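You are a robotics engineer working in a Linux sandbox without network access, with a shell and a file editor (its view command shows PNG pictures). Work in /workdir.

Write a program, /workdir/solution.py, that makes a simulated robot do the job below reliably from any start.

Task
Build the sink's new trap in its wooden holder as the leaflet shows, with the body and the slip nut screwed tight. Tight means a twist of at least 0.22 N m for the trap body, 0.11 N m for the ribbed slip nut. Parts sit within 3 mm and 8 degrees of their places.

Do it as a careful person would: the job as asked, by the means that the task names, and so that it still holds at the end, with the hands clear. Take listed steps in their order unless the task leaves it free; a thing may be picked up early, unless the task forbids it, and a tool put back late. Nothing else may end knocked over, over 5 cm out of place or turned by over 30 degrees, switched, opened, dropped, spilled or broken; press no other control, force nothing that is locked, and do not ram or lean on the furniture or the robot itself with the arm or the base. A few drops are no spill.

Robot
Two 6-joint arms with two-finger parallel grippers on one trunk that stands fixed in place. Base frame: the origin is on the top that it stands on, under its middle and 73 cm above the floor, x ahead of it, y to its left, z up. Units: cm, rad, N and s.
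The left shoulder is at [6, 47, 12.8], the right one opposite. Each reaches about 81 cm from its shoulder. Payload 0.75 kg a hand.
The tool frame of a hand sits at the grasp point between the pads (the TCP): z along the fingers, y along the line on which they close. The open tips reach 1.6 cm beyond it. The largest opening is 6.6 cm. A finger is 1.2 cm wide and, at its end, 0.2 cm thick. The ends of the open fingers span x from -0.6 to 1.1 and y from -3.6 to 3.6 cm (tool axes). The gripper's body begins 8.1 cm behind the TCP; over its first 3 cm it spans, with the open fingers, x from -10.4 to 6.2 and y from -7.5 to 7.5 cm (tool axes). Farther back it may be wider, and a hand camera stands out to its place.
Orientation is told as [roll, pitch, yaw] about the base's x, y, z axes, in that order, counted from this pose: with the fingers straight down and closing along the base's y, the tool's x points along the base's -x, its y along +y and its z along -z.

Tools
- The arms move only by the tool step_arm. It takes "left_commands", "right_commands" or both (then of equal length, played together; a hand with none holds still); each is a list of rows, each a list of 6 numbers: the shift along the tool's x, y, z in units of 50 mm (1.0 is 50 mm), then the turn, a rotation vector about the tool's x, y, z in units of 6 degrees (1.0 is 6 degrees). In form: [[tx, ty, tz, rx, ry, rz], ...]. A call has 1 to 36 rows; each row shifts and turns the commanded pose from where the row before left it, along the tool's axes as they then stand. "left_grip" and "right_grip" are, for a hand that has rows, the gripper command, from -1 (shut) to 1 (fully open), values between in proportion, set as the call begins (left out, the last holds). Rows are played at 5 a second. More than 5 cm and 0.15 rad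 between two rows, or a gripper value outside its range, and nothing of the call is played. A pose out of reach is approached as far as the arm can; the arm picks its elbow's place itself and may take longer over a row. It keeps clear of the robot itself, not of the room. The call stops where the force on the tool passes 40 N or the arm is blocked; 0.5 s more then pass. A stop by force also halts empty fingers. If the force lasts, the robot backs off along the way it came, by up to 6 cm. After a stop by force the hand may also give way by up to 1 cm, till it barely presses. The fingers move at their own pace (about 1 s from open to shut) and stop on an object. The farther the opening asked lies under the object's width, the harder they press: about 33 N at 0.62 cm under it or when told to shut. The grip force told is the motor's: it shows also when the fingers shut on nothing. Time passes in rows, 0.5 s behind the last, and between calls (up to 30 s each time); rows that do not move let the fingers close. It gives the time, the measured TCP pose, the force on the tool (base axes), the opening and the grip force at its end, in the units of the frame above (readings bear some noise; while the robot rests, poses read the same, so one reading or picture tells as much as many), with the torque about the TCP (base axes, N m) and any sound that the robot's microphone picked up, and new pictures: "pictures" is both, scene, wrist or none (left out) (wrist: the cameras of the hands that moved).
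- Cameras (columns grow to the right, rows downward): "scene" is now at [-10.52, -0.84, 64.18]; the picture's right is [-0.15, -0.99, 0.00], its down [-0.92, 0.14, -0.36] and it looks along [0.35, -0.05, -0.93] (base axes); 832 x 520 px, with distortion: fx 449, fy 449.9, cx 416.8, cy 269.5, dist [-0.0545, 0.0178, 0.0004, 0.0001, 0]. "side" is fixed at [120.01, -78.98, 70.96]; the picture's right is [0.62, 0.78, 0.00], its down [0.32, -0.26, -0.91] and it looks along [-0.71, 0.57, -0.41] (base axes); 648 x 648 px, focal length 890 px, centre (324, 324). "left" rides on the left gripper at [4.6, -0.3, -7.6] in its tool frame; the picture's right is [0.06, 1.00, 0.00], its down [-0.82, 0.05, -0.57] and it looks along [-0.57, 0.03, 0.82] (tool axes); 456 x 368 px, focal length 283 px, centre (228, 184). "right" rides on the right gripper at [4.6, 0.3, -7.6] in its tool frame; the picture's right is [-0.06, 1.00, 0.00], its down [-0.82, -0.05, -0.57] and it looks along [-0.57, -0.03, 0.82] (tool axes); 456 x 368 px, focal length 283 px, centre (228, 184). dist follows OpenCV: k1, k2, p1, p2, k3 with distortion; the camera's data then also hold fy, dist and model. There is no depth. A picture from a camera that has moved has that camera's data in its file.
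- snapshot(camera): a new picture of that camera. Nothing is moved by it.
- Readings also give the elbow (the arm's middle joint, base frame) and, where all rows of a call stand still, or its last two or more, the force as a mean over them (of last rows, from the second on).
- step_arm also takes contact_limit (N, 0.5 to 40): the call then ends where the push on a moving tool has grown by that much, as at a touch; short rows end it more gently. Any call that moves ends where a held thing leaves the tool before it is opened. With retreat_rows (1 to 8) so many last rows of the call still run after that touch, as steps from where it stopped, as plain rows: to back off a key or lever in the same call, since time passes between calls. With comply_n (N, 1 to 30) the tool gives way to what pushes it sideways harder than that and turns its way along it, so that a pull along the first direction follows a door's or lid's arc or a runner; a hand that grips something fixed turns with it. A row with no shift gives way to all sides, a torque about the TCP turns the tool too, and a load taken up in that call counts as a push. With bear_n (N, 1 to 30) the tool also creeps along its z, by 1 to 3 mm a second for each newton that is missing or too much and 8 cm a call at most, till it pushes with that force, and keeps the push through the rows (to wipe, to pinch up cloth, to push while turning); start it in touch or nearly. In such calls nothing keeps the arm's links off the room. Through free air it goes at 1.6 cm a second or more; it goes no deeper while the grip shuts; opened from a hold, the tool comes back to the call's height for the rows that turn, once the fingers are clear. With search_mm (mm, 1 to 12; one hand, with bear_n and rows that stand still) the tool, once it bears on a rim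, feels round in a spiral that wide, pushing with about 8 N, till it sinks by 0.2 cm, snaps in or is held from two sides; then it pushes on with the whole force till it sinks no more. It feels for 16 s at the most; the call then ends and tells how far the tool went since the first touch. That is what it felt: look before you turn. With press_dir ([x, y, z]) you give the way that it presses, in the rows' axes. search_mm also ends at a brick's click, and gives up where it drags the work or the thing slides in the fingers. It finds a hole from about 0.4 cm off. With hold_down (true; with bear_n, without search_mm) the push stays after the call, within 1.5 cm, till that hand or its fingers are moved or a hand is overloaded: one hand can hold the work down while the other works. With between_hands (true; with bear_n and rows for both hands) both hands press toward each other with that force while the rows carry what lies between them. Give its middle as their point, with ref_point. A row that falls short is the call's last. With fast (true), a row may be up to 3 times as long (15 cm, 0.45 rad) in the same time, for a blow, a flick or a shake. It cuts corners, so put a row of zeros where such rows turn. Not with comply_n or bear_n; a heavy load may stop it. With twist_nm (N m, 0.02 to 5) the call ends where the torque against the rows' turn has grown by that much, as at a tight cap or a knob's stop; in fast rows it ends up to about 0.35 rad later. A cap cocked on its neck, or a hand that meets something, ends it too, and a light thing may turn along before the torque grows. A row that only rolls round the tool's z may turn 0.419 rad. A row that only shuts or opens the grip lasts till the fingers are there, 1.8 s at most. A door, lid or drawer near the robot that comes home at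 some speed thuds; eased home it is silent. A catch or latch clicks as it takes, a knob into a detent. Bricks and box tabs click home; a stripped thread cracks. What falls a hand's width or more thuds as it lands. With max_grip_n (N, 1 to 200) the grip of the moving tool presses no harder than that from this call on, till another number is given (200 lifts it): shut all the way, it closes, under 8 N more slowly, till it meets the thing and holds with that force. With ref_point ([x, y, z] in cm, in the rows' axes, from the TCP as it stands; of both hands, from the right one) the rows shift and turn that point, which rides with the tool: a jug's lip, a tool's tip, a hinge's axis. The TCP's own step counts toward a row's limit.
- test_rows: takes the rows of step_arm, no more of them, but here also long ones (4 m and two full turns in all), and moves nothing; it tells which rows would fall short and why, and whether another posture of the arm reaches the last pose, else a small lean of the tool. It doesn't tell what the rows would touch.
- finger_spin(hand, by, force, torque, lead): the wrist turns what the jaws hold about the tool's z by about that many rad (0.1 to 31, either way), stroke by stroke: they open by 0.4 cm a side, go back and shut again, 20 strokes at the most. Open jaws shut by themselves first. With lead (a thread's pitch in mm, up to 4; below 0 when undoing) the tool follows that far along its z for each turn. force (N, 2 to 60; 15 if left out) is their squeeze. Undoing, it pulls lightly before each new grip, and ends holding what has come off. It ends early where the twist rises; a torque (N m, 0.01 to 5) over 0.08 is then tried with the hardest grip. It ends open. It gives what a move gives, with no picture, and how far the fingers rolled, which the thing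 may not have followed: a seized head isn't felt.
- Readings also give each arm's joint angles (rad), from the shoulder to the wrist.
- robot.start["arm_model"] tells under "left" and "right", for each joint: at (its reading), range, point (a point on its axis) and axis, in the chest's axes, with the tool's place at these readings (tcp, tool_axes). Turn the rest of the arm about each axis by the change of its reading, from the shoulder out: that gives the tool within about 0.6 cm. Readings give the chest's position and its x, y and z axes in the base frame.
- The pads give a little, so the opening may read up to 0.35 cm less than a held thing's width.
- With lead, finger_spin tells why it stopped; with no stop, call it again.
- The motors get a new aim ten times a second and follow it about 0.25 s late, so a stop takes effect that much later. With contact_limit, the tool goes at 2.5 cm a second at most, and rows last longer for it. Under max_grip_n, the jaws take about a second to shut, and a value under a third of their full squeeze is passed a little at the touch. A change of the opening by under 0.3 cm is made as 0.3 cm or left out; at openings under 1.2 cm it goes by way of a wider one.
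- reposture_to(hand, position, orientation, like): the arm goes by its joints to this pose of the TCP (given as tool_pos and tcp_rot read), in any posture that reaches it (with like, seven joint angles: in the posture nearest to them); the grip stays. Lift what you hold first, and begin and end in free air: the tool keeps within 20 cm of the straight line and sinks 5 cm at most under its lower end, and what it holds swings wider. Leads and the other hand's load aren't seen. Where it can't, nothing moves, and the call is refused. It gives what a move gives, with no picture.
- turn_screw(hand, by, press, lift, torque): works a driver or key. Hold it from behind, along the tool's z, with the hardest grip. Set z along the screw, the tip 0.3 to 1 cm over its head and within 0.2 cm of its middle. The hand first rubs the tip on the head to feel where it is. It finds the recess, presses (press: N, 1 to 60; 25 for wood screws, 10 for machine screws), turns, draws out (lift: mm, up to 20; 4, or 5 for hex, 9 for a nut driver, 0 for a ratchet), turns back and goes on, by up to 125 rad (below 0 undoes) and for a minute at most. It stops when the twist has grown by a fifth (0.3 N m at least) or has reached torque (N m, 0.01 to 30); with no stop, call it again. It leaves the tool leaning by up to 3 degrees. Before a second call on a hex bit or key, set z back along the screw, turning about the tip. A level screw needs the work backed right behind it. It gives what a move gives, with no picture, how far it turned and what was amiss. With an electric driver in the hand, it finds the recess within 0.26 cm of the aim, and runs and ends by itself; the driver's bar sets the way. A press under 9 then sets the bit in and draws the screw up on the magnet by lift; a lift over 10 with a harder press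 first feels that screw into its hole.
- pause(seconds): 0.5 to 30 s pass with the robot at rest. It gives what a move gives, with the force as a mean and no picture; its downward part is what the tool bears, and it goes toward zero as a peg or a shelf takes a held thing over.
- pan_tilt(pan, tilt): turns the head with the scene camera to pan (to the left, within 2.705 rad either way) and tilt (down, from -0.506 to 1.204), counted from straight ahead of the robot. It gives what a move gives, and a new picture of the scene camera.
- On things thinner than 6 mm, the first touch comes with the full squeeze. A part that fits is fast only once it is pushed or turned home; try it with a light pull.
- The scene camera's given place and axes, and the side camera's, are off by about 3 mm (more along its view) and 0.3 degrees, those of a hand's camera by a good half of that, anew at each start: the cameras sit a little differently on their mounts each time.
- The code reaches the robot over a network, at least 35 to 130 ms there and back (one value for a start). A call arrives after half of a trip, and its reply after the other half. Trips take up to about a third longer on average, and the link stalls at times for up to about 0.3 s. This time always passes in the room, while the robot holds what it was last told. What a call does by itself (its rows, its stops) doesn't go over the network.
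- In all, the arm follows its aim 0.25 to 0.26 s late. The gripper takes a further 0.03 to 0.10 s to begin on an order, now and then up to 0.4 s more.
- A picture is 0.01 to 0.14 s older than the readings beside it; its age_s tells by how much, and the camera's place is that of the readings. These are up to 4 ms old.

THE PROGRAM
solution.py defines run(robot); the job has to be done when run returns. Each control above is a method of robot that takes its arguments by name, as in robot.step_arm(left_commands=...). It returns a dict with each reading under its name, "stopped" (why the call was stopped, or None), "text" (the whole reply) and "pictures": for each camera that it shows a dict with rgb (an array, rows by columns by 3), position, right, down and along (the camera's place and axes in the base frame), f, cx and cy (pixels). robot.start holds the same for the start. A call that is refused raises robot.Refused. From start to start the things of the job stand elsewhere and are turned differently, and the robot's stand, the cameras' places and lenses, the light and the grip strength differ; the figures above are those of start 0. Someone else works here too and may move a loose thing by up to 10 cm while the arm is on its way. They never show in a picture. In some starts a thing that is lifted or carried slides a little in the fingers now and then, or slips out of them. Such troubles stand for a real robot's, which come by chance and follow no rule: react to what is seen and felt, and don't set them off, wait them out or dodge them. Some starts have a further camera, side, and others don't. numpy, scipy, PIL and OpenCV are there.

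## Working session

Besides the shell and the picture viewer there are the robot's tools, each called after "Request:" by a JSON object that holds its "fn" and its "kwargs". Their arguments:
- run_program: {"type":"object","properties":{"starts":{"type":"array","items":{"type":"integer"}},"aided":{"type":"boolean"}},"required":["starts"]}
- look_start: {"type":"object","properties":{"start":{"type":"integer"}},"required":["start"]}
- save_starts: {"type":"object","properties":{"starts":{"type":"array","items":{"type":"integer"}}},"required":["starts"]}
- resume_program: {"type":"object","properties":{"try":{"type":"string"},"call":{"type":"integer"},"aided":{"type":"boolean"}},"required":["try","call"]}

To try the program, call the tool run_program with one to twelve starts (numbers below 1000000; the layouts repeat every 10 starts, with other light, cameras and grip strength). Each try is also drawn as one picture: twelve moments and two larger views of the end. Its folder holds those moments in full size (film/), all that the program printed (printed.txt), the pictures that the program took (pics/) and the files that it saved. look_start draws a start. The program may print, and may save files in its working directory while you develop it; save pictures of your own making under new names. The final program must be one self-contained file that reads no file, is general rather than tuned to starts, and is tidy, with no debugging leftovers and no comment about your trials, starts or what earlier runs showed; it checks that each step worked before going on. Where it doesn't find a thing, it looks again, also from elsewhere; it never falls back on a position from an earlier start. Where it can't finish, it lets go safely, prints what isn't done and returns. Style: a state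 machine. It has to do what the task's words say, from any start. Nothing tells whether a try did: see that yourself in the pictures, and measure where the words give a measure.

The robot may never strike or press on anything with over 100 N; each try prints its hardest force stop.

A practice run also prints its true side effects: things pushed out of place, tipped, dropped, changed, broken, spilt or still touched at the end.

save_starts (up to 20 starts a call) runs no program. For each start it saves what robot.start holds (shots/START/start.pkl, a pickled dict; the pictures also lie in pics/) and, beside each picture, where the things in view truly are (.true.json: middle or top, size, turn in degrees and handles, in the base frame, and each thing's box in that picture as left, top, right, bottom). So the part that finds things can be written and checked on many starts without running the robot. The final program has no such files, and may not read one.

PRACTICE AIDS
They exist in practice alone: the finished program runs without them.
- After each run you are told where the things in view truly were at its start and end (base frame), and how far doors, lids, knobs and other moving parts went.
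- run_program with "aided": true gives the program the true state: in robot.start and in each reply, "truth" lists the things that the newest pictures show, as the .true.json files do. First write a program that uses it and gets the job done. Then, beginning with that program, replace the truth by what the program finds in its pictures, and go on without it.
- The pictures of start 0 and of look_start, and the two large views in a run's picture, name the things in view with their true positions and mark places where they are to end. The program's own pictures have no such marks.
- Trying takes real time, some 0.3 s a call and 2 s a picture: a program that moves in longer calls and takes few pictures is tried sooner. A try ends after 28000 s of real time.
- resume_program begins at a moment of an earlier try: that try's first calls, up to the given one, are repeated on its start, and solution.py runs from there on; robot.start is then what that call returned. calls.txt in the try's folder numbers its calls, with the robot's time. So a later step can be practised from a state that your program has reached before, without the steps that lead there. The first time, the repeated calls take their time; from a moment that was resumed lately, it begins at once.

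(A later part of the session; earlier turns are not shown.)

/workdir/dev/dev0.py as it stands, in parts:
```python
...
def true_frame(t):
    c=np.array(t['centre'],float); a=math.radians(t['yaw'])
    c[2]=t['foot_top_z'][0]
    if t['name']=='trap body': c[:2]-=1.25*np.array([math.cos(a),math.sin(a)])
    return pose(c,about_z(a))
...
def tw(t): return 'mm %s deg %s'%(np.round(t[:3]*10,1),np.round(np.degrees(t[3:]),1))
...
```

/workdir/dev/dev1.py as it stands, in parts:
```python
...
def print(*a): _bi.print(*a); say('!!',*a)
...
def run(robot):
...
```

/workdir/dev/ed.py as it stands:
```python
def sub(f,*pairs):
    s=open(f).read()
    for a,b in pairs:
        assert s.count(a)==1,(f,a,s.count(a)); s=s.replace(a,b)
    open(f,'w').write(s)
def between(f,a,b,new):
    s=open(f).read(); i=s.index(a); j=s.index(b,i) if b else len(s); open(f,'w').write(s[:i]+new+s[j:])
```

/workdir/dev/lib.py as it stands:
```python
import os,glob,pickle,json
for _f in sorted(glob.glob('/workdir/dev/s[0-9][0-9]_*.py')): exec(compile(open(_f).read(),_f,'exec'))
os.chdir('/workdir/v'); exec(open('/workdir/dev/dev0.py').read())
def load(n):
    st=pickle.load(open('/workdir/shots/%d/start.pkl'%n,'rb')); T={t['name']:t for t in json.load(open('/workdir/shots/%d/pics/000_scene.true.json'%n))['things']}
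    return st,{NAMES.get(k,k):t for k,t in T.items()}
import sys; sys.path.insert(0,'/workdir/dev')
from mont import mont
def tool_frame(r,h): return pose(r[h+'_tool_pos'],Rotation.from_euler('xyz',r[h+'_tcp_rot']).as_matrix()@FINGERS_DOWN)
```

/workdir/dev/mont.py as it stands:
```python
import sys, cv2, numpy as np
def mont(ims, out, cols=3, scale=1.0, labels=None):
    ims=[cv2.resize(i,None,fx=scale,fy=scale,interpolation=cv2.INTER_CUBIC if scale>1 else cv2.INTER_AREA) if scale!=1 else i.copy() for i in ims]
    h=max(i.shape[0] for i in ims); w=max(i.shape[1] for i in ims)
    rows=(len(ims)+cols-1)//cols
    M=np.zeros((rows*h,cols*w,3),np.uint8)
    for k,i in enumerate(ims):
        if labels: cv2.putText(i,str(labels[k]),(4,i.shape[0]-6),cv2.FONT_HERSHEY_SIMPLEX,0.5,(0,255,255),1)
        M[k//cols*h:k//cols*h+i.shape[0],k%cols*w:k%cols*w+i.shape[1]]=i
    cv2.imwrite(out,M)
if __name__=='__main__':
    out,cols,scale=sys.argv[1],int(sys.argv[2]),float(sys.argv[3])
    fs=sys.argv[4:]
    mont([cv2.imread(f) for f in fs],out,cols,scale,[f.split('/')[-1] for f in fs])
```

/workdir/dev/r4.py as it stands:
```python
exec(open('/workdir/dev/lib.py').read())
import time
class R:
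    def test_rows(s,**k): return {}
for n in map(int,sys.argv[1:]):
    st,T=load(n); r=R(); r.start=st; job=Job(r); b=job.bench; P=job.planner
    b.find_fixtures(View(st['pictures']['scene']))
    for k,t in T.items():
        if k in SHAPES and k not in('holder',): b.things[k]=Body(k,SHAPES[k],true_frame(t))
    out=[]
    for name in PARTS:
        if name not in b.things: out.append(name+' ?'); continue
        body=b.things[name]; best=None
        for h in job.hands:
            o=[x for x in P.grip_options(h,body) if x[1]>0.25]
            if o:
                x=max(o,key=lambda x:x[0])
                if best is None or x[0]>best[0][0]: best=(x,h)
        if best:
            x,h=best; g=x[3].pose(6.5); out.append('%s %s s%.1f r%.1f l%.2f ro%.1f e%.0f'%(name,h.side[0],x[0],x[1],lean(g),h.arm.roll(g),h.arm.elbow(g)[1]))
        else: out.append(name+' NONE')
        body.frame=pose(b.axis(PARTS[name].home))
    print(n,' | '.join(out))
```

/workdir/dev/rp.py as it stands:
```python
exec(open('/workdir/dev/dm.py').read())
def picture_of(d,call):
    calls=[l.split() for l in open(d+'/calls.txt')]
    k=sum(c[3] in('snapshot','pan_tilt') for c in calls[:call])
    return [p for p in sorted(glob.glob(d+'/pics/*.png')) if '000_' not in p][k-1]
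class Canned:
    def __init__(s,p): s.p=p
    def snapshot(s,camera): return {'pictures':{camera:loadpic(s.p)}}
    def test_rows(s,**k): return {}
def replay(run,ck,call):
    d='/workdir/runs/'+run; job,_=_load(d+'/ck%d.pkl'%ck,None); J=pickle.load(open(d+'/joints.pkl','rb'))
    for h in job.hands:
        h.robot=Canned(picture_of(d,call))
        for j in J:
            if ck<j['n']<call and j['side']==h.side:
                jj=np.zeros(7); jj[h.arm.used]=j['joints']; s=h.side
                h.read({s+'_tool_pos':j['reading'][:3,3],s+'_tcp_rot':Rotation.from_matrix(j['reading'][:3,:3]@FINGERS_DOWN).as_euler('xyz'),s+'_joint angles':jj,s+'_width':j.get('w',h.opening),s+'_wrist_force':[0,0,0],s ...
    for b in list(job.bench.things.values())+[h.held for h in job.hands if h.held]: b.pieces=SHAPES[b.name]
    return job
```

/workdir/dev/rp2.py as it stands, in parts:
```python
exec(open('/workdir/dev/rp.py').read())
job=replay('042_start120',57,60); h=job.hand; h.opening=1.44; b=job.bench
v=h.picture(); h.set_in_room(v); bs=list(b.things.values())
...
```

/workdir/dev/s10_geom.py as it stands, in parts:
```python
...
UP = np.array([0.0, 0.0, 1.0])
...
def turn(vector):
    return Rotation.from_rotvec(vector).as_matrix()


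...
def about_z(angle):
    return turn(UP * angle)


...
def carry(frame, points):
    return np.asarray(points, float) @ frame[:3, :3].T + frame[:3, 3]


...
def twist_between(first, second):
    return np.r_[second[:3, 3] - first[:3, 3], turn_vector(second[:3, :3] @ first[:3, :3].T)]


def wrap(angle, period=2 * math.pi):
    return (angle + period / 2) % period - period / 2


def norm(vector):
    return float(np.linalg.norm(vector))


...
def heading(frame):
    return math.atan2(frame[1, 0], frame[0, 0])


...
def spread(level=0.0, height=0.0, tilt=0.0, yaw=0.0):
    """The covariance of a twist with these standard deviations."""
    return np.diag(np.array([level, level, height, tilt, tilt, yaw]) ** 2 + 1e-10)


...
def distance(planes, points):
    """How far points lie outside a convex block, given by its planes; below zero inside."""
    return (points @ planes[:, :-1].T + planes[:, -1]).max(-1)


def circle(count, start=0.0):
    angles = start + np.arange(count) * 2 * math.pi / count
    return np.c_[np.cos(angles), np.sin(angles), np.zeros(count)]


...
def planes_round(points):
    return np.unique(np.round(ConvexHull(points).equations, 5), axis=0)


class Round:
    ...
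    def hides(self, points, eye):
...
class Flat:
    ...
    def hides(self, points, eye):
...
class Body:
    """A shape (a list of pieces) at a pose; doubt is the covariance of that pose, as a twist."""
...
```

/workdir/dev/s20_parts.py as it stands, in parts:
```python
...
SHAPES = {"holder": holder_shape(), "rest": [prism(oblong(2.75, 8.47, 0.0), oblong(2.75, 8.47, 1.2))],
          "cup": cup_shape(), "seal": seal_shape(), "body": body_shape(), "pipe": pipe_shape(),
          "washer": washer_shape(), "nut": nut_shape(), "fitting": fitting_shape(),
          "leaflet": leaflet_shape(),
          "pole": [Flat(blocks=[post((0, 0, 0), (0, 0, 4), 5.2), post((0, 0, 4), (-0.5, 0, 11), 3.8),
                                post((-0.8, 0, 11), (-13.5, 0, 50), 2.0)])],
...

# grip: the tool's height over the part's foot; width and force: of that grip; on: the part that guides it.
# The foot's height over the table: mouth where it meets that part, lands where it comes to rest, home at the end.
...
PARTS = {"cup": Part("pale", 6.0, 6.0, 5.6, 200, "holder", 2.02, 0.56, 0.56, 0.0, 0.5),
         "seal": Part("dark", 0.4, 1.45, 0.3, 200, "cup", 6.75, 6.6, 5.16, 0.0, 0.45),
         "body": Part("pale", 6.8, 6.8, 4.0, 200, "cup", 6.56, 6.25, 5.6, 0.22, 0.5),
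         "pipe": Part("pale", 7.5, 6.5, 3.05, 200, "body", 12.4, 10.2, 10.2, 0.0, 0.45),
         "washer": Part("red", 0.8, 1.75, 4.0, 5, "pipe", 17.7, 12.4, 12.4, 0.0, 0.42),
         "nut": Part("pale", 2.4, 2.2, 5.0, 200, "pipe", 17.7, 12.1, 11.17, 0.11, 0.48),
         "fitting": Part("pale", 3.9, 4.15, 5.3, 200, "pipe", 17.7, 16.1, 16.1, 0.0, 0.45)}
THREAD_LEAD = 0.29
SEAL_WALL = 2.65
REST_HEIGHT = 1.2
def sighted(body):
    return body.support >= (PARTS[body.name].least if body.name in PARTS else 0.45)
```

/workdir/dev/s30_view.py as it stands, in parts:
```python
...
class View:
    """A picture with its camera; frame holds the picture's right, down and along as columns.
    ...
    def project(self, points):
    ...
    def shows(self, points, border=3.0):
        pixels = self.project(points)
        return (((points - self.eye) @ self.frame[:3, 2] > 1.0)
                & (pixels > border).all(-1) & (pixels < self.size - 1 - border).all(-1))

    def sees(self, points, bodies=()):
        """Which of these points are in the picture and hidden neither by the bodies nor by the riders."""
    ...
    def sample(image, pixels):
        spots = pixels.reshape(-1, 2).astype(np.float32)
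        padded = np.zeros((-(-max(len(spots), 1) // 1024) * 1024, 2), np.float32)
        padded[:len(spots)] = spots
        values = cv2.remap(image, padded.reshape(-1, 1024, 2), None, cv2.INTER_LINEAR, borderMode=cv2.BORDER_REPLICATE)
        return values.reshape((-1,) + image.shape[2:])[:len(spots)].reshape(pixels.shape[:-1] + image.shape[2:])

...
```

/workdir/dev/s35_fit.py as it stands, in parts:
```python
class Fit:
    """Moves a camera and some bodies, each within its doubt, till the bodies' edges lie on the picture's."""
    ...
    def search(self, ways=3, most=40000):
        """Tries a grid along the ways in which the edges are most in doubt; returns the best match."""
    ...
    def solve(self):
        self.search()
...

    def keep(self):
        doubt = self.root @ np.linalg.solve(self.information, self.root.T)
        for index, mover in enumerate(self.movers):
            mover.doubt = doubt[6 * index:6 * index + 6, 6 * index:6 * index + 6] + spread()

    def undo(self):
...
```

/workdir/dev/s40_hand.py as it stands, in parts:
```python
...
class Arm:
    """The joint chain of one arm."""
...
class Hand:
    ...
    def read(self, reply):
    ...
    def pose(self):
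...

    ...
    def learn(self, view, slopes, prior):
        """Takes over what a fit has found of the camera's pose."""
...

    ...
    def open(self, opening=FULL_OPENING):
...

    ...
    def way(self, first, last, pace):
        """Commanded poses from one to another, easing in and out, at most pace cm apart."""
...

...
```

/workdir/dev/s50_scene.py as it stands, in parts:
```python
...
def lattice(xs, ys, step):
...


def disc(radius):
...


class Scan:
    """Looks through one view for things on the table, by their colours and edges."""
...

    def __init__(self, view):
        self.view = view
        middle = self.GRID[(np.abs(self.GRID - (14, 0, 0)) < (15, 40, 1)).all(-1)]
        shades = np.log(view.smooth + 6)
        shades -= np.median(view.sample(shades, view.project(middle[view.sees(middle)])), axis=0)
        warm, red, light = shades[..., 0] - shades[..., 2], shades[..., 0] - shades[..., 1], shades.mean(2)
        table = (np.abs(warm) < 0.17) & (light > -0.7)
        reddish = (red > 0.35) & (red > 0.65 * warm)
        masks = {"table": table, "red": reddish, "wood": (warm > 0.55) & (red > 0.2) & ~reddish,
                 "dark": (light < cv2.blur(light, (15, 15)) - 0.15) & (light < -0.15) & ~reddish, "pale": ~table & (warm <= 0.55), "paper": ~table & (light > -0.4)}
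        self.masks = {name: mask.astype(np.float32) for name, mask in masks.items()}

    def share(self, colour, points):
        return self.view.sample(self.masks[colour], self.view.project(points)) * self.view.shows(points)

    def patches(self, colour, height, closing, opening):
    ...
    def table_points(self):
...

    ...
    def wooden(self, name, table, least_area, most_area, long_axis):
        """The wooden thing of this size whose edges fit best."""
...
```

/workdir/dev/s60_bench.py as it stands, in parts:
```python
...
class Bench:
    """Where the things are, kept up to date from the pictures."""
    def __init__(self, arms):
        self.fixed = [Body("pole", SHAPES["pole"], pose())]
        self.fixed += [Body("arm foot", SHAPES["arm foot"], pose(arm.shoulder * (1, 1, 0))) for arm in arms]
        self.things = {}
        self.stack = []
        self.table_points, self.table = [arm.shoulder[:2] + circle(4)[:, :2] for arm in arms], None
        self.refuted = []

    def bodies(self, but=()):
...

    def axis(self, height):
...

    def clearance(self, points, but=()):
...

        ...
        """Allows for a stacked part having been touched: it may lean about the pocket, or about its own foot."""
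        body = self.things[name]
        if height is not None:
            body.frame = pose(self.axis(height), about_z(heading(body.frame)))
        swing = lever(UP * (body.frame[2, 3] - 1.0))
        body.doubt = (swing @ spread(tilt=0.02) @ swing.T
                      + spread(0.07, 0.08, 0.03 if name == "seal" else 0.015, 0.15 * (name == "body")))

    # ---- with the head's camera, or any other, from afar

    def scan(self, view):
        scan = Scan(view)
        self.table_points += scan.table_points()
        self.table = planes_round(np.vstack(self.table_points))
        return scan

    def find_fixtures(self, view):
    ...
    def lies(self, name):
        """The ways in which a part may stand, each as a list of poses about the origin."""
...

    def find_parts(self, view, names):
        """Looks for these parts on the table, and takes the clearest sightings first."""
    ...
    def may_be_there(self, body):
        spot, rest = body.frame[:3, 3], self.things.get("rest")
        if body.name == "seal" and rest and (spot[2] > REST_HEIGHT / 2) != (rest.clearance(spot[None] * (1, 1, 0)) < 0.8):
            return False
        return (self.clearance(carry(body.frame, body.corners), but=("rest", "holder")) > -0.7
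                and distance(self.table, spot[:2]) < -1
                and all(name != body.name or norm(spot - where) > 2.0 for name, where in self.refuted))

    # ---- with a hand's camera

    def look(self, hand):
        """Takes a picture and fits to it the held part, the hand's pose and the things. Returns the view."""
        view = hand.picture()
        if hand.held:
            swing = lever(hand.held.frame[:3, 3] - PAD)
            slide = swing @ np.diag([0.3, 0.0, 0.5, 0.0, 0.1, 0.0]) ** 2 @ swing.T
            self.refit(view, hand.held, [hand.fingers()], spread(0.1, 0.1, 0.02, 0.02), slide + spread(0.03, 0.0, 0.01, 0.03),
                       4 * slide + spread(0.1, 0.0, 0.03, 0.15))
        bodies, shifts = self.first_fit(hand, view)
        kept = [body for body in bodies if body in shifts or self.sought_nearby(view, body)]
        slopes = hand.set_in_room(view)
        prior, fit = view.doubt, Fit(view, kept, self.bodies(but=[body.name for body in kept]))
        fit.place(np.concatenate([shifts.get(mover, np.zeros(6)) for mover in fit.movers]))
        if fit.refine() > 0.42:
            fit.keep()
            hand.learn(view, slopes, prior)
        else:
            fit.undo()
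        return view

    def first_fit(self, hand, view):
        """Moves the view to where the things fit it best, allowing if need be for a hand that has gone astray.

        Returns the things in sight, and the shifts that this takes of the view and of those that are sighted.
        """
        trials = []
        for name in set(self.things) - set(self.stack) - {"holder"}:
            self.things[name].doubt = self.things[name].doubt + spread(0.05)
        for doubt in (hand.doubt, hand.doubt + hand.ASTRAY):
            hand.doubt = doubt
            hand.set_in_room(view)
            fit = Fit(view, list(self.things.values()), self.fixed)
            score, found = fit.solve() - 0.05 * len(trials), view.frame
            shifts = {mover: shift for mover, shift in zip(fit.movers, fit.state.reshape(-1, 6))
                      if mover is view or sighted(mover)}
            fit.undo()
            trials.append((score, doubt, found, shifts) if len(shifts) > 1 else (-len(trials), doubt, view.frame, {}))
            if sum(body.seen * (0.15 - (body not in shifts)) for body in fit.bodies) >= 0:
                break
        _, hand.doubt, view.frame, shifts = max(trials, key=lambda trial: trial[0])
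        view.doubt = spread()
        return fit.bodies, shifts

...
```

View /workdir/v/m.jpg

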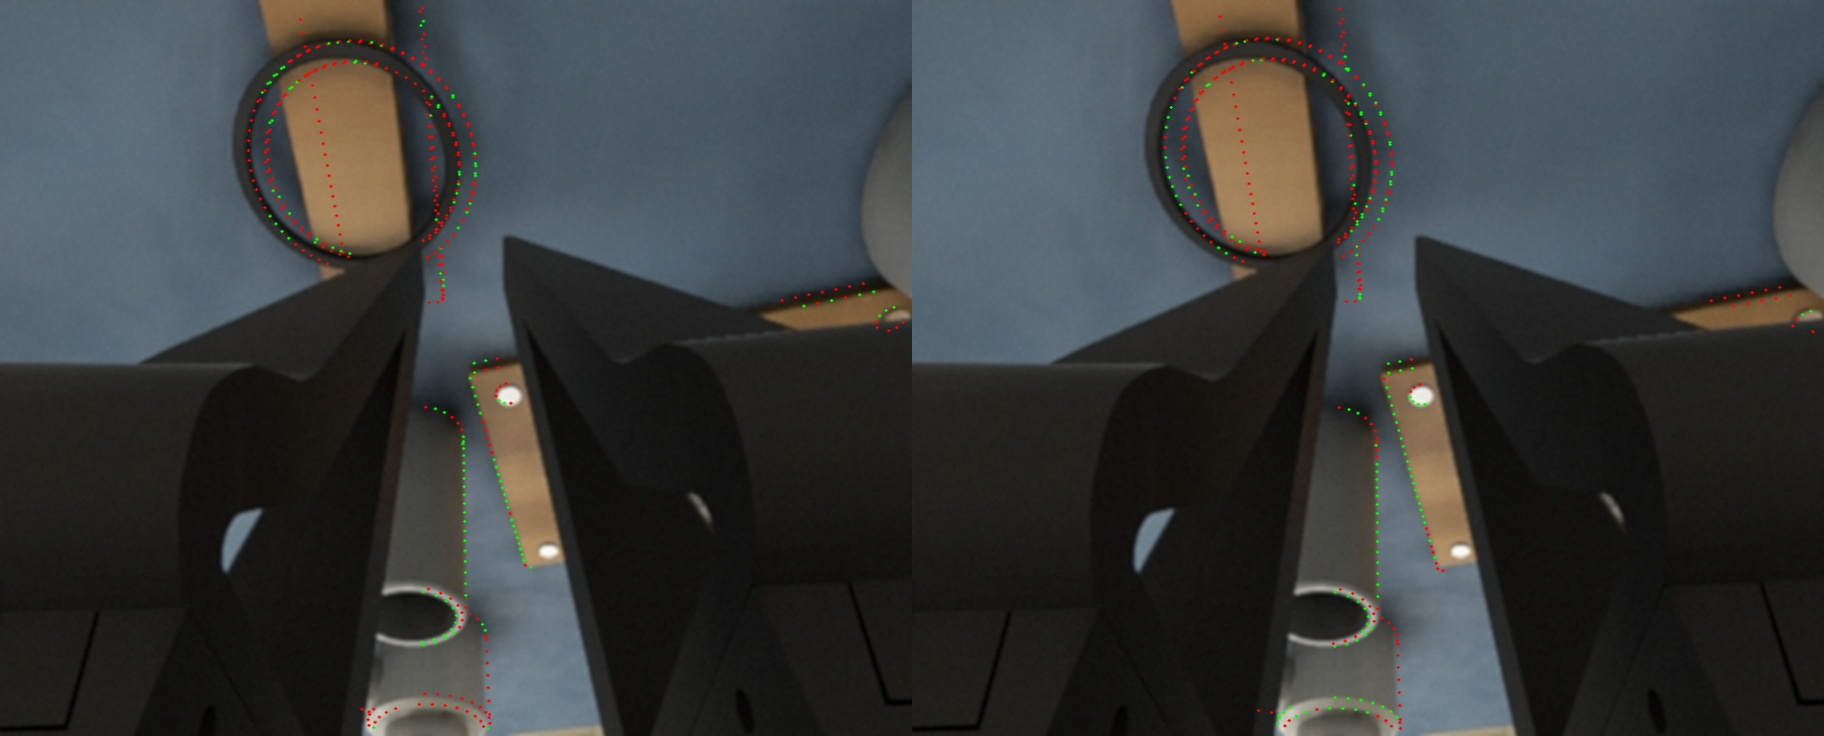

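```bash
cd /workdir/dev; python3 - <<'E'
exec(open('ed.py').read())
sub('s60_bench.py',('''        for name in set(self.things) - set(self.stack) - {"holder"}:
            self.things[name].doubt = self.things[name].doubt + spread(0.05)
''',''),('''            hand.learn(view, slopes, prior)
''','''            hand.learn(view, slopes, prior)
            for body in filter(sighted, fit.bodies):
                if body.name not in self.stack + ["holder"]:
                    body.doubt = body.doubt + spread(0.008 * norm(body.frame[:3, 3] - view.eye), yaw=0.01)
'''))
sub('s35_fit.py',('''        doubt = self.root @ np.linalg.solve(self.information, self.root.T)
        for index, mover in enumerate(self.movers):
            mover.doubt = doubt[6 * index:6 * index + 6, 6 * index:6 * index + 6] + spread()
''','''        """Takes over the new poses with their doubts, but for the bodies that are not sighted."""
        doubt = self.root @ np.linalg.solve(self.information, self.root.T)
        for index, mover in enumerate(self.movers):
            if mover is self.view or sighted(mover):
                mover.doubt = doubt[6 * index:6 * index + 6, 6 * index:6 * index + 6] + spread()
            else:
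                mover.frame = self.origins[index]
'''))
E
cat > rp1.py <<'E'
exec(open('/workdir/dev/rp.py').read())
job=replay('042_start120',57,60); h=job.hand; h.opening=1.44; b=job.bench
for n in ('seal','rest','body','pipe'): b.things[n].doubt=b.things[n].doubt+spread(0.2)
so=Fit.refine
def refine(s):
    r=so(s); print('fit %.2f'%r,[(x.name,round(x.support,2),x.seen) for x in s.bodies],s.state[:6],[x.frame[:2,3] for x in s.bodies if x.name=='seal']); return r
Fit.refine=refine
p=h.pose; v=b.look(h); print(tw(twist_between(p,h.pose)))
E
python3 rp1.py; cat r1.py | head -40; grep -l find_parts *.py
```

```text
fit 0.62 [('holder', 0.69, 75), ('rest', 0.12, 85), ('body', 0.67, 51), ('seal', 0.74, 247), ('pipe', 0.69, 59)] [-0.05 -0.47 -0.28  0.11  0.4  -0.22] [array([ -5.04, -19.  ])]
fit 0.60 [('holder', 0.68, 75), ('rest', 0.13, 85), ('body', 0.67, 51), ('seal', 0.73, 247), ('pipe', 0.59, 59)] [ 0.07 -0.09 -0.1  -0.02  0.22 -0.11] [array([ -5.03, -18.99])]
fit 0.56 [('rest', 0.56, 73)] [ 0.  0.  0. -0. -0. -0.] []
fit 0.70 [('holder', 0.69, 75), ('rest', 0.58, 73), ('body', 0.67, 51), ('seal', 0.73, 247), ('pipe', 0.73, 59)] [-0.06 -0.38 -0.23  0.08  0.44 -0.29] [array([ -5.04, -18.99])]
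mm [-0.2 -0.4 -0.3] deg [ 0.   0.1 -0.1]
exec(open('/workdir/dev/lib.py').read())
st,T=load(1); a=Arm(st,'right'); print(a.length,a.wrist_to_tool,a.shoulder,a.points,a.axes)
for z in (2,7,13,18,22,25,28): print(z,[r for r in np.arange(40,65,0.5) if a.spare_reach(a.upright(np.array([6,-47+r,z]),0))>1][-1])
dev1.py
s60_bench.py
s80_job.py
```

```bash
cd /workdir/runs; for d in 03[789]* 04*; do python3 - $d <<'E'
import sys,re
prev={}
for l in open(sys.argv[1]+'/log.txt'):
    m=re.search(r'look (\d+) . \[(\w+) ([\d.]+)/\d+ at \[(.*?)\] ax \[(.*?)\]',l)
    if m:
        p=[float(x) for x in m.group(4).split()]; a=[float(x) for x in m.group(5).split()]; n=m.group(2)
        if n in prev and (max(abs(x-y) for x,y in zip(p,prev[n][0]))>0.15 or max(abs(x-y) for x,y in zip(a,prev[n][1]))>2): print(sys.argv[1],m.group(1),n,prev[n],'->',p,a)
        if n not in prev and max(map(abs,a))>3: print(sys.argv[1],m.group(1),n,'first',p,a)
        prev[n]=(p,a)
E
done
```

```text
037_start1 41 washer ([0.21, 0.02, 1.63], [-0.4, -1.4]) -> [0.2, 0.02, 1.64] [1.7, -1.3]
037_start1 56 nut ([0.05, -0.03, 2.18], [0.1, 0.0]) -> [0.06, 0.02, 2.01] [0.2, -0.0]
037_start2 22 cup ([0.0, 0.03, 6.04], [2.8, -0.2]) -> [0.2, 0.01, 5.89] [0.6, 0.0]
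037_start2 24 cup ([0.2, 0.02, 5.88], [0.6, -0.1]) -> [0.21, 0.01, 6.69] [0.5, -0.1]
038_start2 25 body ([0.08, 0.0, 6.72], [0.3, 0.1]) -> [0.04, -0.07, 6.98] [1.3, 1.1]
038_start2 26 body ([0.04, -0.07, 6.98], [1.3, 1.1]) -> [0.19, 0.03, 7.2] [-0.9, -0.2]
038_start2 34 pipe first [1.09, 0.02, 6.29] [-9.7, -0.0]
038_start2 51 nut first [0.56, -0.0, 2.24] [-27.3, -0.2]
039_start103 33 pipe first [1.12, 0.02, 6.11] [-9.5, -0.1]
039_start103 43 washer first [0.49, -0.01, 1.61] [-19.0, -0.0]
039_start103 50 nut first [0.39, -0.01, 2.25] [-19.1, 0.3]
039_start103 63 fitting first [1.03, 0.01, 4.02] [-18.9, -0.1]
039_start105 40 washer first [0.77, 0.01, 1.86] [-28.3, -0.3]
039_start105 51 nut first [0.47, -0.01, 2.34] [-19.1, -0.1]
039_start105 64 fitting first [1.34, -0.02, 4.08] [-19.3, 0.0]
039_start106 9 cup first [0.78, 0.04, 6.01] [-9.9, -0.6]
039_start106 20 seal first [0.38, -2.69, 1.5] [-18.8, 1.3]
039_start106 27 body first [2.05, -0.02, 6.63] [-19.7, 0.1]
041_start100 24 body ([-0.05, 0.01, 6.67], [0.4, -0.3]) -> [-0.28, -0.01, 7.03] [3.1, -0.0]
041_start100 33 pipe first [1.1, 0.01, 6.4] [-9.7, -0.2]
041_start100 50 nut first [0.64, 0.01, 2.3] [-27.9, 0.1]
041_start100 62 fitting first [1.11, -0.03, 3.87] [-18.0, -0.1]
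041_start107 51 nut first [0.42, -0.01, 2.34] [-19.3, 0.6]
041_start107 73 fitting first [1.37, 0.02, 4.01] [-19.7, 0.1]
041_start108 26 body first [0.94, -0.0, 6.74] [-9.7, 0.1]
041_start109 42 pipe first [1.07, -0.01, 6.27] [-9.4, 0.1]
041_start109 49 washer first [0.42, 0.01, 1.68] [-10.2, 0.9]
041_start109 56 nut first [0.27, 0.0, 2.18] [-19.3, -0.1]
042_start111 33 pipe first [1.14, 0.03, 6.42] [-9.7, -0.2]
042_start111 40 washer first [0.63, 0.02, 1.83] [-7.9, -0.5]
042_start111 47 nut first [0.47, 0.02, 2.16] [-27.3, 0.2]
042_start111 62 fitting first [1.28, 0.26, 3.88] [-18.7, -2.1]
042_start111 63 fitting ([1.28, 0.26, 3.88], [-18.7, -2.1]) -> [1.31, 0.31, 3.84] [-18.9, -4.2]
042_start112 33 pipe first [1.18, -0.01, 6.35] [-10.0, 0.3]
042_start112 50 nut first [0.44, -0.02, 2.2] [-27.1, -0.2]
042_start112 62 fitting first [1.87, -0.03, 3.97] [-27.4, 0.2]
042_start114 42 pipe first [1.24, -0.02, 6.35] [-9.7, -0.0]
042_start2 36 pipe first [0.96, 0.02, 5.77] [-9.6, -0.0]
042_start2 53 nut first [0.77, -0.0, 2.36] [-27.5, -0.2]
042_start2 66 fitting first [1.65, -0.05, 3.84] [-27.2, 0.5]
```

```bash
cd /workdir/dev; cat > sv.py <<'E'
exec(open('/workdir/dev/lib.py').read())
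import time
a,b=int(sys.argv[1]),int(sys.argv[2]); tot=collections.Counter(); t0=time.process_time()
for n in range(a,b):
    st,T=load(n); B=Bench([Arm(st,s) for s in ('left','right')]); v=View(st['pictures']['scene'])
    B.find_fixtures(v)
    if 'holder' not in B.things: print(n,'no holder'); continue
    B.find_parts(v,list(PARTS)); o=[]
    off=B.things['holder'].frame[:3,3]-true_frame([t for k,t in T.items() if 'holder' in k][0])[:3,3]; off[2]=0
    for k in PARTS:
        if k not in B.things: r='miss' if k in T else 'unseen'
        elif k not in T: r='extra'
        else:
            e=norm((B.things[k].frame[:3,3]-off-true_frame(T[k])[:3,3])); r='ok' if e<0.8 else 'off' if e<1.6 else 'wrong'
            if k=='body' and r=='ok' and abs(wrap(heading(B.things[k].frame)-heading(true_frame(T[k]))))>0.35: r='yaw'
        tot[r]+=1
        if r!='ok': o.append(k+':'+r)
    if o: print(n,o)
print(dict(tot),'%.1fs each'%((time.process_time()-t0)/(b-a)))
E
(python3 sv.py 0 25 > /tmp/a.txt &  python3 sv.py 25 50 > /tmp/b.txt; wait); cat /tmp/a.txt /tmp/b.txt
```

```text
Traceback (most recent call last):
  File "/workdir/dev/sv.py", line 9, in <module>
    off=B.things['holder'].frame[:3,3]-true_frame([t for k,t in T.items() if 'holder' in k][0])[:3,3]; off[2]=0
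                                                  ~~~~~~~~~~~~~~~~~~~~~~~~~~~~~~~~~~~~~~~~~^^^
IndexError: list index out of range
Traceback (most recent call last):
  File "/workdir/dev/sv.py", line 9, in <module>
    off=B.things['holder'].frame[:3,3]-true_frame([t for k,t in T.items() if 'holder' in k][0])[:3,3]; off[2]=0
                                                  ~~~~~~~~~~~~~~~~~~~~~~~~~~~~~~~~~~~~~~~~~^^^
IndexError: list index out of range
```

```bash
cd /workdir/dev; python3 -c "
import json
for t in json.load(open('/workdir/shots/0/pics/000_scene.true.json'))['things']: print(t)"; grep -n holder r4.py c9.py d2.py | head
```

```text
{'name': 'trap cup', 'centre': [21.3, -7.7, 3.0], 'size': [5.8, 5.8, 6.0], 'yaw': -168.0, 'tilt': 0, 'foot_top_z': [0.0, 6.0], 'box': [411, 190, 449, 235]}
{'name': 'black seal', 'centre': [-4.6, -18.8, 1.4], 'size': [5.7, 5.7, 0.4], 'yaw': 80.0, 'tilt': 0, 'foot_top_z': [1.2, 1.6], 'box': [516, 352, 559, 396]}
{'name': 'inlet pipe', 'centre': [6.2, -20.0, 3.8], 'size': [3.1, 3.1, 7.5], 'yaw': -115.0, 'tilt': 0, 'foot_top_z': [0.0, 7.5], 'box': [515, 275, 550, 312]}
{'name': 'red washer', 'centre': [19.6, 4.9, 0.4], 'size': [4.0, 4.0, 0.8], 'yaw': -85.0, 'tilt': 0, 'foot_top_z': [0.0, 0.8], 'box': [337, 229, 364, 255]}
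{'name': 'steel waste fitting', 'centre': [16.3, 13.8, 2.0], 'size': [5.6, 5.6, 3.9], 'yaw': -174.0, 'tilt': 0, 'foot_top_z': [0.0, 3.9], 'box': [270, 243, 309, 279]}
{'name': 'trap body', 'centre': [20.0, -24.9, 3.4], 'size': [8.2, 5.7, 6.8], 'yaw': -121.0, 'tilt': 0, 'foot_top_z': [0.0, 6.8], 'box': [509, 179, 569, 229]}
{'name': 'ribbed slip nut', 'centre': [22.0, 22.8, 1.2], 'size': [5.1, 5.1, 2.4], 'yaw': 107.0, 'tilt': 0, 'foot_top_z': [0.0, 2.4], 'box': [215, 223, 253, 259]}
r4.py:9:        if k in SHAPES and k not in('holder',): b.things[k]=Body(k,SHAPES[k],true_frame(t))
d2.py:7:    h=S.wooden('holder',110,260,0)
```

```bash
cd /workdir/dev; sed -i "s/^    off=.*/    off=np.median([B.things[k].frame[:3,3]-true_frame(T[k])[:3,3] for k in PARTS if k in T and k in B.things],axis=0)/" sv.py; (python3 sv.py 0 25 > /tmp/a.txt &  python3 sv.py 25 50 > /tmp/b.txt; wait); cat /tmp/a.txt /tmp/b.txt
```

```text
17 ['seal:off']
{'ok': 174, 'off': 1} 10.3s each
{'ok': 175} 10.0s each
```

```bash
cd /workdir/dev; python3 - <<'E'
exec(open('ed.py').read())
between('s50_scene.py','    def spots(self',None,'''    def spots(self, colour, height, table, known):
        """Places, one for each cell of a grid, where something of this colour shows with some table round it."""
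        points = self.GRID + UP * height
        free = (distance(table, self.GRID[..., :2]) < 0) & self.view.shows(points)
        free[free] = self.view.sees(points[free], known)
        inner = cv2.blur(self.share(colour, points) * free, (9, 9))
        around = cv2.blur(self.share("table", points), (25, 25))
        return self.GRID[::8, ::8][((inner > 0.06) & (around > 0.2))[::8, ::8]]

    def covers(self, name, lies, spot, known):
        """Each lie of a part, moved to where near the spot it has the right colour, which ends where the part does.

        Returns them as (cover from 0 to 1, body), the best first.
        """
        part, eye, found = PARTS[name], self.view.eye, []
        height = np.mean([carry(lie, UP * part.height / 2)[2] for lie in lies])
        points = lattice((-10, 10), (-10, 10), 0.25) + spot + UP * height
        in_sight = self.view.sees(points.reshape(-1, 3), known).reshape(points.shape[:2])
        shares = (self.share(part.colour, points) * in_sight).astype(np.float32)
        shadows = eye + (points[9:-9, 9:-9] - eye) * eye[2] / (eye[2] - height)
        for lie in lies:
            body = Body(name, SHAPES[name], pose(spot) @ lie)
            inside = body.hides(shadows.reshape(-1, 3), eye).reshape(shadows.shape[:2])
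            near, band = (cv2.dilate(inside.astype(np.uint8), disc(width)) > 0 for width in (1, 5))
            cover, spill = (cv2.matchTemplate(shares, where.astype(np.float32), cv2.TM_CCORR) / max(1, where.sum())
                            for where in (inside, band & ~near))
            scores = cover * (1 - spill)
            best = np.unravel_index(scores.argmax(), scores.shape)
            body.frame = pose(np.r_[(np.array(best) - 9) * 0.25, 0.0]) @ body.frame
            found.append((float(scores.max()), body))
        return sorted(found, key=lambda trial: -trial[0])

    def candidates(self, name, lies, table, known):
        """The likeliest poses of a part, as (likeness, body); lies are its poses about the origin to choose from."""
        part, places, found = PARTS[name], [], []
        spots = self.spots(part.colour, carry(lies[0], UP * part.height / 2)[2], table, known)
        for trials in sorted((self.covers(name, lies, spot, known) for spot in spots), key=lambda trials: -trials[0][0]):
            place = trials[0][1].frame[:3, 3]
            if len(places) < 10 and all(norm(place - other) > 1.0 for other in places):
                places.append(place)
                for cover, body in trials[:1 + len(lies) // 16]:
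                    body.doubt = spread(0.3, yaw=0.12 * (len(lies) > 1))
                    Fit(self.view, [body], known).solve()
                    found.append((body.support * cover, body))
        return found


''')
E
(python3 sv.py 0 25 > /tmp/a.txt &  python3 sv.py 25 50 > /tmp/b.txt; wait); cat /tmp/a.txt /tmp/b.txt
```

```text
Still running in the background as job /tmp/bash_jobs.1000/4d933a141d92 (pid 6603).
```

```bash
cat /tmp/a.txt /tmp/b.txt; pkill -f sv.py; cd /workdir/dev; cat > /tmp/p.py <<'E'
import sys,cProfile,pstats
sys.argv=['',0,1]
cProfile.run(open('/workdir/dev/sv.py').read(),'/tmp/prof'); pstats.Stats('/tmp/prof').sort_stats('cumtime').print_stats(18)
E
python3 /tmp/p.py | cut -c1-150
```

```text
17 ['seal:off']
{'ok': 174, 'off': 1} 23.1s each
{'ok': 175} 22.5s each
{'ok': 7} 23.9s each
Fri Dec 25 04:35:32 2026    /tmp/prof

         3671626 function calls (3632609 primitive calls) in 23.664 seconds

   Ordered by: cumulative time
   List reduced from 2367 to 18 due to restriction <18>

   ncalls  tottime  percall  cumtime  percall filename:lineno(function)
    394/1    0.006    0.000   23.666   23.666 {built-in method builtins.exec}
        1    0.001    0.001   22.063   22.063 /workdir/dev/s60_bench.py:57(find_parts)
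        8    0.008    0.001   21.989    2.749 /workdir/dev/s50_scene.py:105(candidates)
45272/21123    0.034    0.000   19.638    0.001 {built-in method builtins.sorted}
      796    0.006    0.000   19.628    0.025 /workdir/dev/s50_scene.py:109(<genexpr>)
      788    0.327    0.000   19.621    0.025 /workdir/dev/s50_scene.py:82(covers)
    11250    0.853    0.000   13.280    0.001 /workdir/dev/s10_geom.py:227(hides)
     1386    0.391    0.000    8.688    0.006 /workdir/dev/s30_view.py:45(sees)
   123444    5.449    0.000    5.449    0.000 {method 'reduce' of 'numpy.ufunc' objects}
     3711    2.078    0.001    4.788    0.001 /workdir/dev/s10_geom.py:184(hides)
    11541    0.052    0.000    4.091    0.000 /workdir/dev/s50_scene.py:97(<genexpr>)
     7694    3.968    0.001    3.968    0.001 {matchTemplate}
     9018    1.143    0.000    3.953    0.000 /workdir/dev/s10_geom.py:149(hides)
       84    0.001    0.000    1.683    0.020 /workdir/dev/s35_fit.py:80(solve)
    58212    1.656    0.000    1.656    0.000 /workdir/dev/s10_geom.py:157(reach)
    17806    0.019    0.000    1.430    0.000 {method 'max' of 'numpy.ndarray' objects}
```

```bash
cd /workdir/dev; python3 - <<'E'
exec(open('ed.py').read())
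sub('s50_scene.py',('''        points = self.GRID + UP * height
        free = (distance(table, self.GRID[..., :2]) < 0) & self.view.shows(points)
        free[free] = self.view.sees(points[free], known)
        inner = cv2.blur(self.share(colour, points) * free, (9, 9))
''','''        points = self.GRID + UP * height
        inner = cv2.blur(self.share(colour, points, known) * (distance(table, self.GRID[..., :2]) < 0), (9, 9))
'''),('''        in_sight = self.view.sees(points.reshape(-1, 3), known).reshape(points.shape[:2])
        shares = (self.share(part.colour, points) * in_sight).astype(np.float32)
''','''        shares = self.share(part.colour, points, known)
'''),('''    def share(self, colour, points):
        return self.view.sample(self.masks[colour], self.view.project(points)) * self.view.shows(points)
''','''    def share(self, colour, points, known=()):
        """How much of this colour shows at the points, where no known body is in the way."""
        shares = self.view.sample(self.masks[colour], self.view.project(points))
        shares[shares > 0] *= self.view.sees(points[shares > 0], known)
        return shares
'''),('''"dark": (light < cv2.blur(light, (15, 15)) - 0.15) & (light < -0.15) & ~reddish, "pale": ~table & (warm <= 0.55), "paper": ~table & (light > -0.4)}''',
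'''"dark": (light < cv2.blur(light, (15, 15)) - 0.15) & (light < -0.15) & ~reddish,
                 "pale": ~table & (warm <= 0.55) & (light > -0.6), "paper": ~table & (light > -0.4)}'''))
E
(python3 sv.py 0 25 > /tmp/a.txt &  python3 sv.py 25 50 > /tmp/b.txt; wait); cat /tmp/a.txt /tmp/b.txt
```

```text
5 ['pipe:wrong']
15 ['pipe:wrong']
16 ['pipe:wrong']
17 ['seal:off']
{'ok': 171, 'wrong': 3, 'off': 1} 15.0s each
25 ['pipe:wrong']
{'ok': 174, 'wrong': 1} 14.6s each
```

```bash
cd /workdir/dev; sed -i 's/ & (warm <= 0.55) & (light > -0.6)/ \& (warm <= 0.55)/' s50_scene.py; python3 /tmp/p.py | cut -c1-150 | head -22
```

```text
{'ok': 7} 17.4s each
Fri Dec 25 04:42:40 2026    /tmp/prof

         3631165 function calls (3592143 primitive calls) in 17.375 seconds

   Ordered by: cumulative time
   List reduced from 2367 to 18 due to restriction <18>

   ncalls  tottime  percall  cumtime  percall filename:lineno(function)
    394/1    0.006    0.000   17.377   17.377 {built-in method builtins.exec}
        1    0.000    0.000   15.862   15.862 /workdir/dev/s60_bench.py:57(find_parts)
        8    0.007    0.001   15.801    1.975 /workdir/dev/s50_scene.py:106(candidates)
45272/21123    0.029    0.000   13.773    0.001 {built-in method builtins.sorted}
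      796    0.005    0.000   13.763    0.017 /workdir/dev/s50_scene.py:110(<genexpr>)
      788    0.290    0.000   13.758    0.017 /workdir/dev/s50_scene.py:84(covers)
    11250    0.598    0.000    8.550    0.001 /workdir/dev/s10_geom.py:227(hides)
    11541    0.047    0.000    4.010    0.000 /workdir/dev/s50_scene.py:98(<genexpr>)
     7694    3.900    0.001    3.900    0.001 {matchTemplate}
     8890    1.071    0.000    3.753    0.000 /workdir/dev/s10_geom.py:149(hides)
     1401    0.161    0.000    3.656    0.003 /workdir/dev/s30_view.py:45(sees)
      811    0.085    0.000    3.490    0.004 /workdir/dev/s50_scene.py:32(share)
   118410    2.714    0.000    2.714    0.000 {method 'reduce' of 'numpy.ufunc' objects}
```

```bash
cd /workdir/dev; python3 - <<'E'
exec(open('ed.py').read())
# ---- parts
between('s20_parts.py','# grip: the tool','THREAD_LEAD','''# grip: the tool's height over the part's foot; force: of that grip; width: the least opening that holds it.
# on: the part that guides it. The foot's height over the table: mouth where it meets that part, lands where it
# comes to rest, home at the end. twist: what tight means, in N m.
# least: the share of its edges that a true sighting finds at the least.
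Part = collections.namedtuple("Part", "colour height grip force width on mouth lands home twist least")
PARTS = {"cup": Part("pale", 6.0, 6.0, 200, 3.6, "holder", 2.02, 0.56, 0.56, 0.0, 0.5),
         "seal": Part("dark", 0.4, 1.45, 200, 0.12, "cup", 6.75, 6.6, 5.16, 0.0, 0.45),
         "body": Part("pale", 6.8, 6.8, 200, 2.8, "cup", 6.56, 6.25, 5.6, 0.22, 0.5),
         "pipe": Part("pale", 7.5, 6.5, 200, 1.9, "body", 12.4, 10.2, 10.2, 0.0, 0.45),
         "washer": Part("red", 0.8, 1.75, 5, 2.8, "pipe", 17.7, 12.4, 12.4, 0.0, 0.42),
         "nut": Part("pale", 2.4, 2.2, 200, 3.8, "pipe", 17.7, 12.1, 11.17, 0.11, 0.48),
         "fitting": Part("pale", 3.9, 4.15, 200, 2.8, "pipe", 17.7, 16.1, 16.1, 0.0, 0.45)}

# The tilts at which a part that has fallen over comes to rest, each with where along its axis it is then gripped.
ON_SIDE, UPSIDE_DOWN = math.pi / 2, math.pi
FALLS = {"cup": {1.2: 3.5, ON_SIDE: 3.5, UPSIDE_DOWN: 3.5}, "seal": {}, "body": {ON_SIDE: 6.0, UPSIDE_DOWN: 0.5},
         "pipe": {ON_SIDE: 3.75}, "washer": {ON_SIDE: 0.4}, "nut": {ON_SIDE: 1.1, UPSIDE_DOWN: 1.1},
         "fitting": {1.19: 3.75, UPSIDE_DOWN: 2.0}}
TWO_ENDED = ("pipe", "washer")
SPOUT_DOWN = 1.26
''')
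s=open('s20_parts.py').read()
s=s.rstrip('\n')+'''


def tilt_of(frame):
    return math.acos(np.clip(frame[2, 2], -1.0, 1.0))


def fallen(body):
    return bool(FALLS[body.name]) and tilt_of(body.frame) > 0.6


def resting(name, axes):
    """The pose of a part, so turned, that rests on the table with its middle over the origin."""
    lowest = 0.0 if axes[2, 2] > 0.999 else (Body(name, SHAPES[name], pose()).corners @ axes[2]).min()
    return pose(np.r_[-axes[:2, 2] * PARTS[name].height / 2, -lowest], axes)


def ways_to_rest(name, tilts):
    """For each way in which a part may rest at these tilts, its poses about the origin."""
    ways = [[pose(UP * REST_HEIGHT)]] if name == "seal" else []
    for tilt in tilts:
        on_end = abs(math.sin(tilt)) < 0.1
        yaws = [0.0] if on_end and name != "body" else np.arange(24) * math.pi / 12
        for spin in (-SPOUT_DOWN, SPOUT_DOWN) if name == "body" and not on_end else (0.0,):
            ways.append([resting(name, about_z(yaw) @ turn([0, tilt, 0]) @ about_z(spin)) for yaw in yaws])
    return ways


'''
open('s20_parts.py','w').write(s)
# ---- scan
between('s50_scene.py','    def __init__(self, view):','        warm, red','''    def __init__(self, view, table, known):
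        self.view = view
        bare = self.GRID[(np.abs(self.GRID - (14, 0, 0)) < (15, 40, 1)).all(-1) | (distance(table, self.GRID[..., :2]) < -4)][::7]
        shades = np.log(view.smooth + 6)
        shades -= np.median(view.sample(shades, view.project(bare[view.sees(bare, known)])), axis=0)
        nearby = (2 * round(view.focal[0] / view.eye[2]) + 1,) * 2
''')
sub('s50_scene.py',('cv2.blur(light, (15, 15))','cv2.blur(light, nearby)'))
between('s50_scene.py','    def candidates(self',None,'''    def candidates(self, name, lies, table, known):
        """The poses of a part that suit the colours best, as (cover, body); lies are its poses about the origin."""
        part, places, found = PARTS[name], [], []
        spots = self.spots(part.colour, carry(lies[0], UP * part.height / 2)[2], table, known)
        if len(lies) > 1:
            spots = sorted(spots, key=lambda spot: -self.covers(name, lies[::8], spot, known)[0][0])[:20]
        for trials in sorted((self.covers(name, lies, spot, known) for spot in spots), key=lambda trials: -trials[0][0]):
            place = trials[0][1].frame[:3, 3]
            if len(places) < 8 and trials[0][0] > 0.1 and all(norm(place - other) > 1.0 for other in places):
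                places.append(place)
                found += trials[:3]
        return found

    def colour_of(self, body, known):
        """The share of a part in sight that has its colour."""
        points = carry(body.frame, body.corners * (0.91, 0.91, 1.0))
        points = points[self.view.sees(points, known)]
        return float(self.share(PARTS[body.name].colour, points).mean()) if len(points) > 5 else 0.0


''')
# ---- bench
sub('s60_bench.py',('''        self.table_points, self.table = [arm.shoulder[:2] + circle(4)[:, :2] for arm in arms], None
        self.refuted = []
''','''        self.table_points = [arm.shoulder[:2] + circle(4)[:, :2] for arm in arms]
        self.table = planes_round(np.vstack(self.table_points))
'''))
between('s60_bench.py',"    # ---- with the head's camera","    # ---- with a hand's camera",'''    def floor(self, points):
        """How high the holder or the seal's rest stands under these points; 0 on the bare table."""
        props = [self.things[name] for name in ("holder", "rest") if name in self.things]
        return max((height for height in (0.56, REST_HEIGHT, 2.02) for prop in props
                    if prop.clearance(points * (1, 1, 0) + UP * (height - 0.1)) < 0), default=0.0)

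    # ---- finding things

    def scan(self, view):
        return Scan(view, self.table, self.bodies())

    def find_fixtures(self, scan):
        self.table_points += scan.table_points()
        self.table = planes_round(np.vstack(self.table_points))
        leaflet = scan.leaflet(self.table)
        if leaflet.support > max([0.2] + [body.support for body in self.fixed]):
            self.fixed = [body for body in self.fixed if body.name != "leaflet"] + [leaflet]
        holder = scan.wooden("holder", self.table, 110, 260, 0.0)
        if holder and sighted(holder):
            holder.doubt = spread()
            self.things["holder"] = holder

    def find_rest(self, scan):
        rest = scan.wooden("rest", self.table, 12, 50, math.pi / 2)
        if rest and rest.support > 0.35 and rest.seen > 20 and self.things["holder"].clearance(carry(rest.frame, [UP * 0.3])) > 0:
            rest.doubt = spread(0.35, yaw=0.03)
            self.things["rest"] = rest

    def find_parts(self, scan):
        """Looks for all parts standing on the table, and takes the clearest sightings first."""
        self.find_rest(scan)
        for least in (0.45, 0.12):
            found = [sighting for name in PARTS if name not in self.things for sighting in self.sightings(scan, name)]
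            for likeness, body in sorted(found, key=lambda sighting: -sighting[0]):
                if likeness > least and body.name not in self.things and self.may_be_there(body):
                    body.doubt = spread(0.4, yaw=0.15 * (body.name == "body"))
                    self.things[body.name] = body

    def find_stray(self, scan, name):
        """The sightings of a part that may lie anywhere and anyhow, as (likeness, body), the clearest first."""
        if name == "seal":
            self.find_rest(scan)
        found = [sighting for sighting in self.sightings(scan, name, stray=True) if self.may_be_there(sighting[1])]
        return sorted(found + self.sightings_on_stack(scan, name), key=lambda sighting: -sighting[0])

    def sightings(self, scan, name, stray=False):
        found = []
        for lies in ways_to_rest(name, [0.0, *FALLS[name]] if stray else [0.0]):
            for cover, body in scan.candidates(name, lies, self.table, self.bodies(but=("rest", "holder"))):
                body.doubt = spread(0.3, yaw=0.12 * (len(lies) > 1))
                if stray:
                    self.prop_up(body, scan.view.eye)
                fit = Fit(scan.view, [body], self.bodies(but=("rest",)))
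                fit.solve()
                found.append((cover * body.support * min(1.0, body.seen / 25), body))
        return found

    def prop_up(self, body, eye):
        """Lifts a part along the line of sight onto what it lies on. If it touches something, it may be tilted."""
        corners, sight = carry(body.frame, body.corners), eye - body.frame[:3, 3]
        lift = self.floor(corners[corners[:, 2] < corners[:, 2].min() + 0.5]) - corners[:, 2].min()
        if self.clearance(corners) < 0.4:
            body.doubt = body.doubt + spread(0.0, 0.3, 0.1)
        elif fallen(body):
            body.doubt = body.doubt + spread(0.0, 0.05, 0.03)
        if lift > 0.3:
            body.frame = pose(sight * lift / sight[2]) @ body.frame

    def sightings_on_stack(self, scan, name):
        part, found = PARTS[name], []
        yaws = np.arange(12) * math.pi / 6 if name == "body" else [0.0]
        tilts = [np.zeros(3)] + ([] if name == "body" else list(circle(6) * 0.2))
        for height, yaw, tilt in itertools.product({part.home, part.lands, part.mouth}, yaws, tilts):
            body = Body(name, SHAPES[name], pose(self.axis(height), turn(tilt) @ about_z(yaw)),
                        spread(0.3, 0.25, 0.07, 0.2 * (name == "body")))
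            Fit(scan.view, [body], self.bodies()).solve()
            found.append((0.7 * scan.colour_of(body, self.bodies()) * body.support * min(1.0, body.seen / 60), body))
        return found

    def may_be_there(self, body):
        corners = carry(body.frame, body.corners)
        if "rest" in self.things and corners[:, 2].min() > self.floor(carry(body.frame, body.corners * 1.2)) + 0.6:
            return False
        others = self.bodies(but=("rest", "holder"))
        return (min(other.clearance(corners) for other in others) > -0.7
                and body.clearance(np.vstack([carry(other.frame, other.corners) for other in others])) > -0.7
                and distance(self.table, body.frame[:2, 3]) < -1)

''')
E
sed -i 's/^    B.find_fixtures(v)/    S=B.scan(v); B.find_fixtures(S)/; s/B.find_parts(v,list(PARTS))/B.find_parts(S)/' sv.py; (python3 sv.py 0 25 > /tmp/a.txt &  python3 sv.py 25 50 > /tmp/b.txt; wait); cat /tmp/a.txt /tmp/b.txt
```

```text
1 ['seal:off']
5 ['seal:off']
6 ['seal:off']
16 ['seal:off', 'pipe:wrong']
17 ['seal:off']
21 ['seal:off']
22 ['seal:off']
{'ok': 167, 'off': 7, 'wrong': 1} 10.9s each
31 ['seal:off']
35 ['seal:off']
36 ['seal:off']
38 ['seal:off']
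49 ['seal:off']
{'ok': 170, 'off': 5} 11.0s each
```

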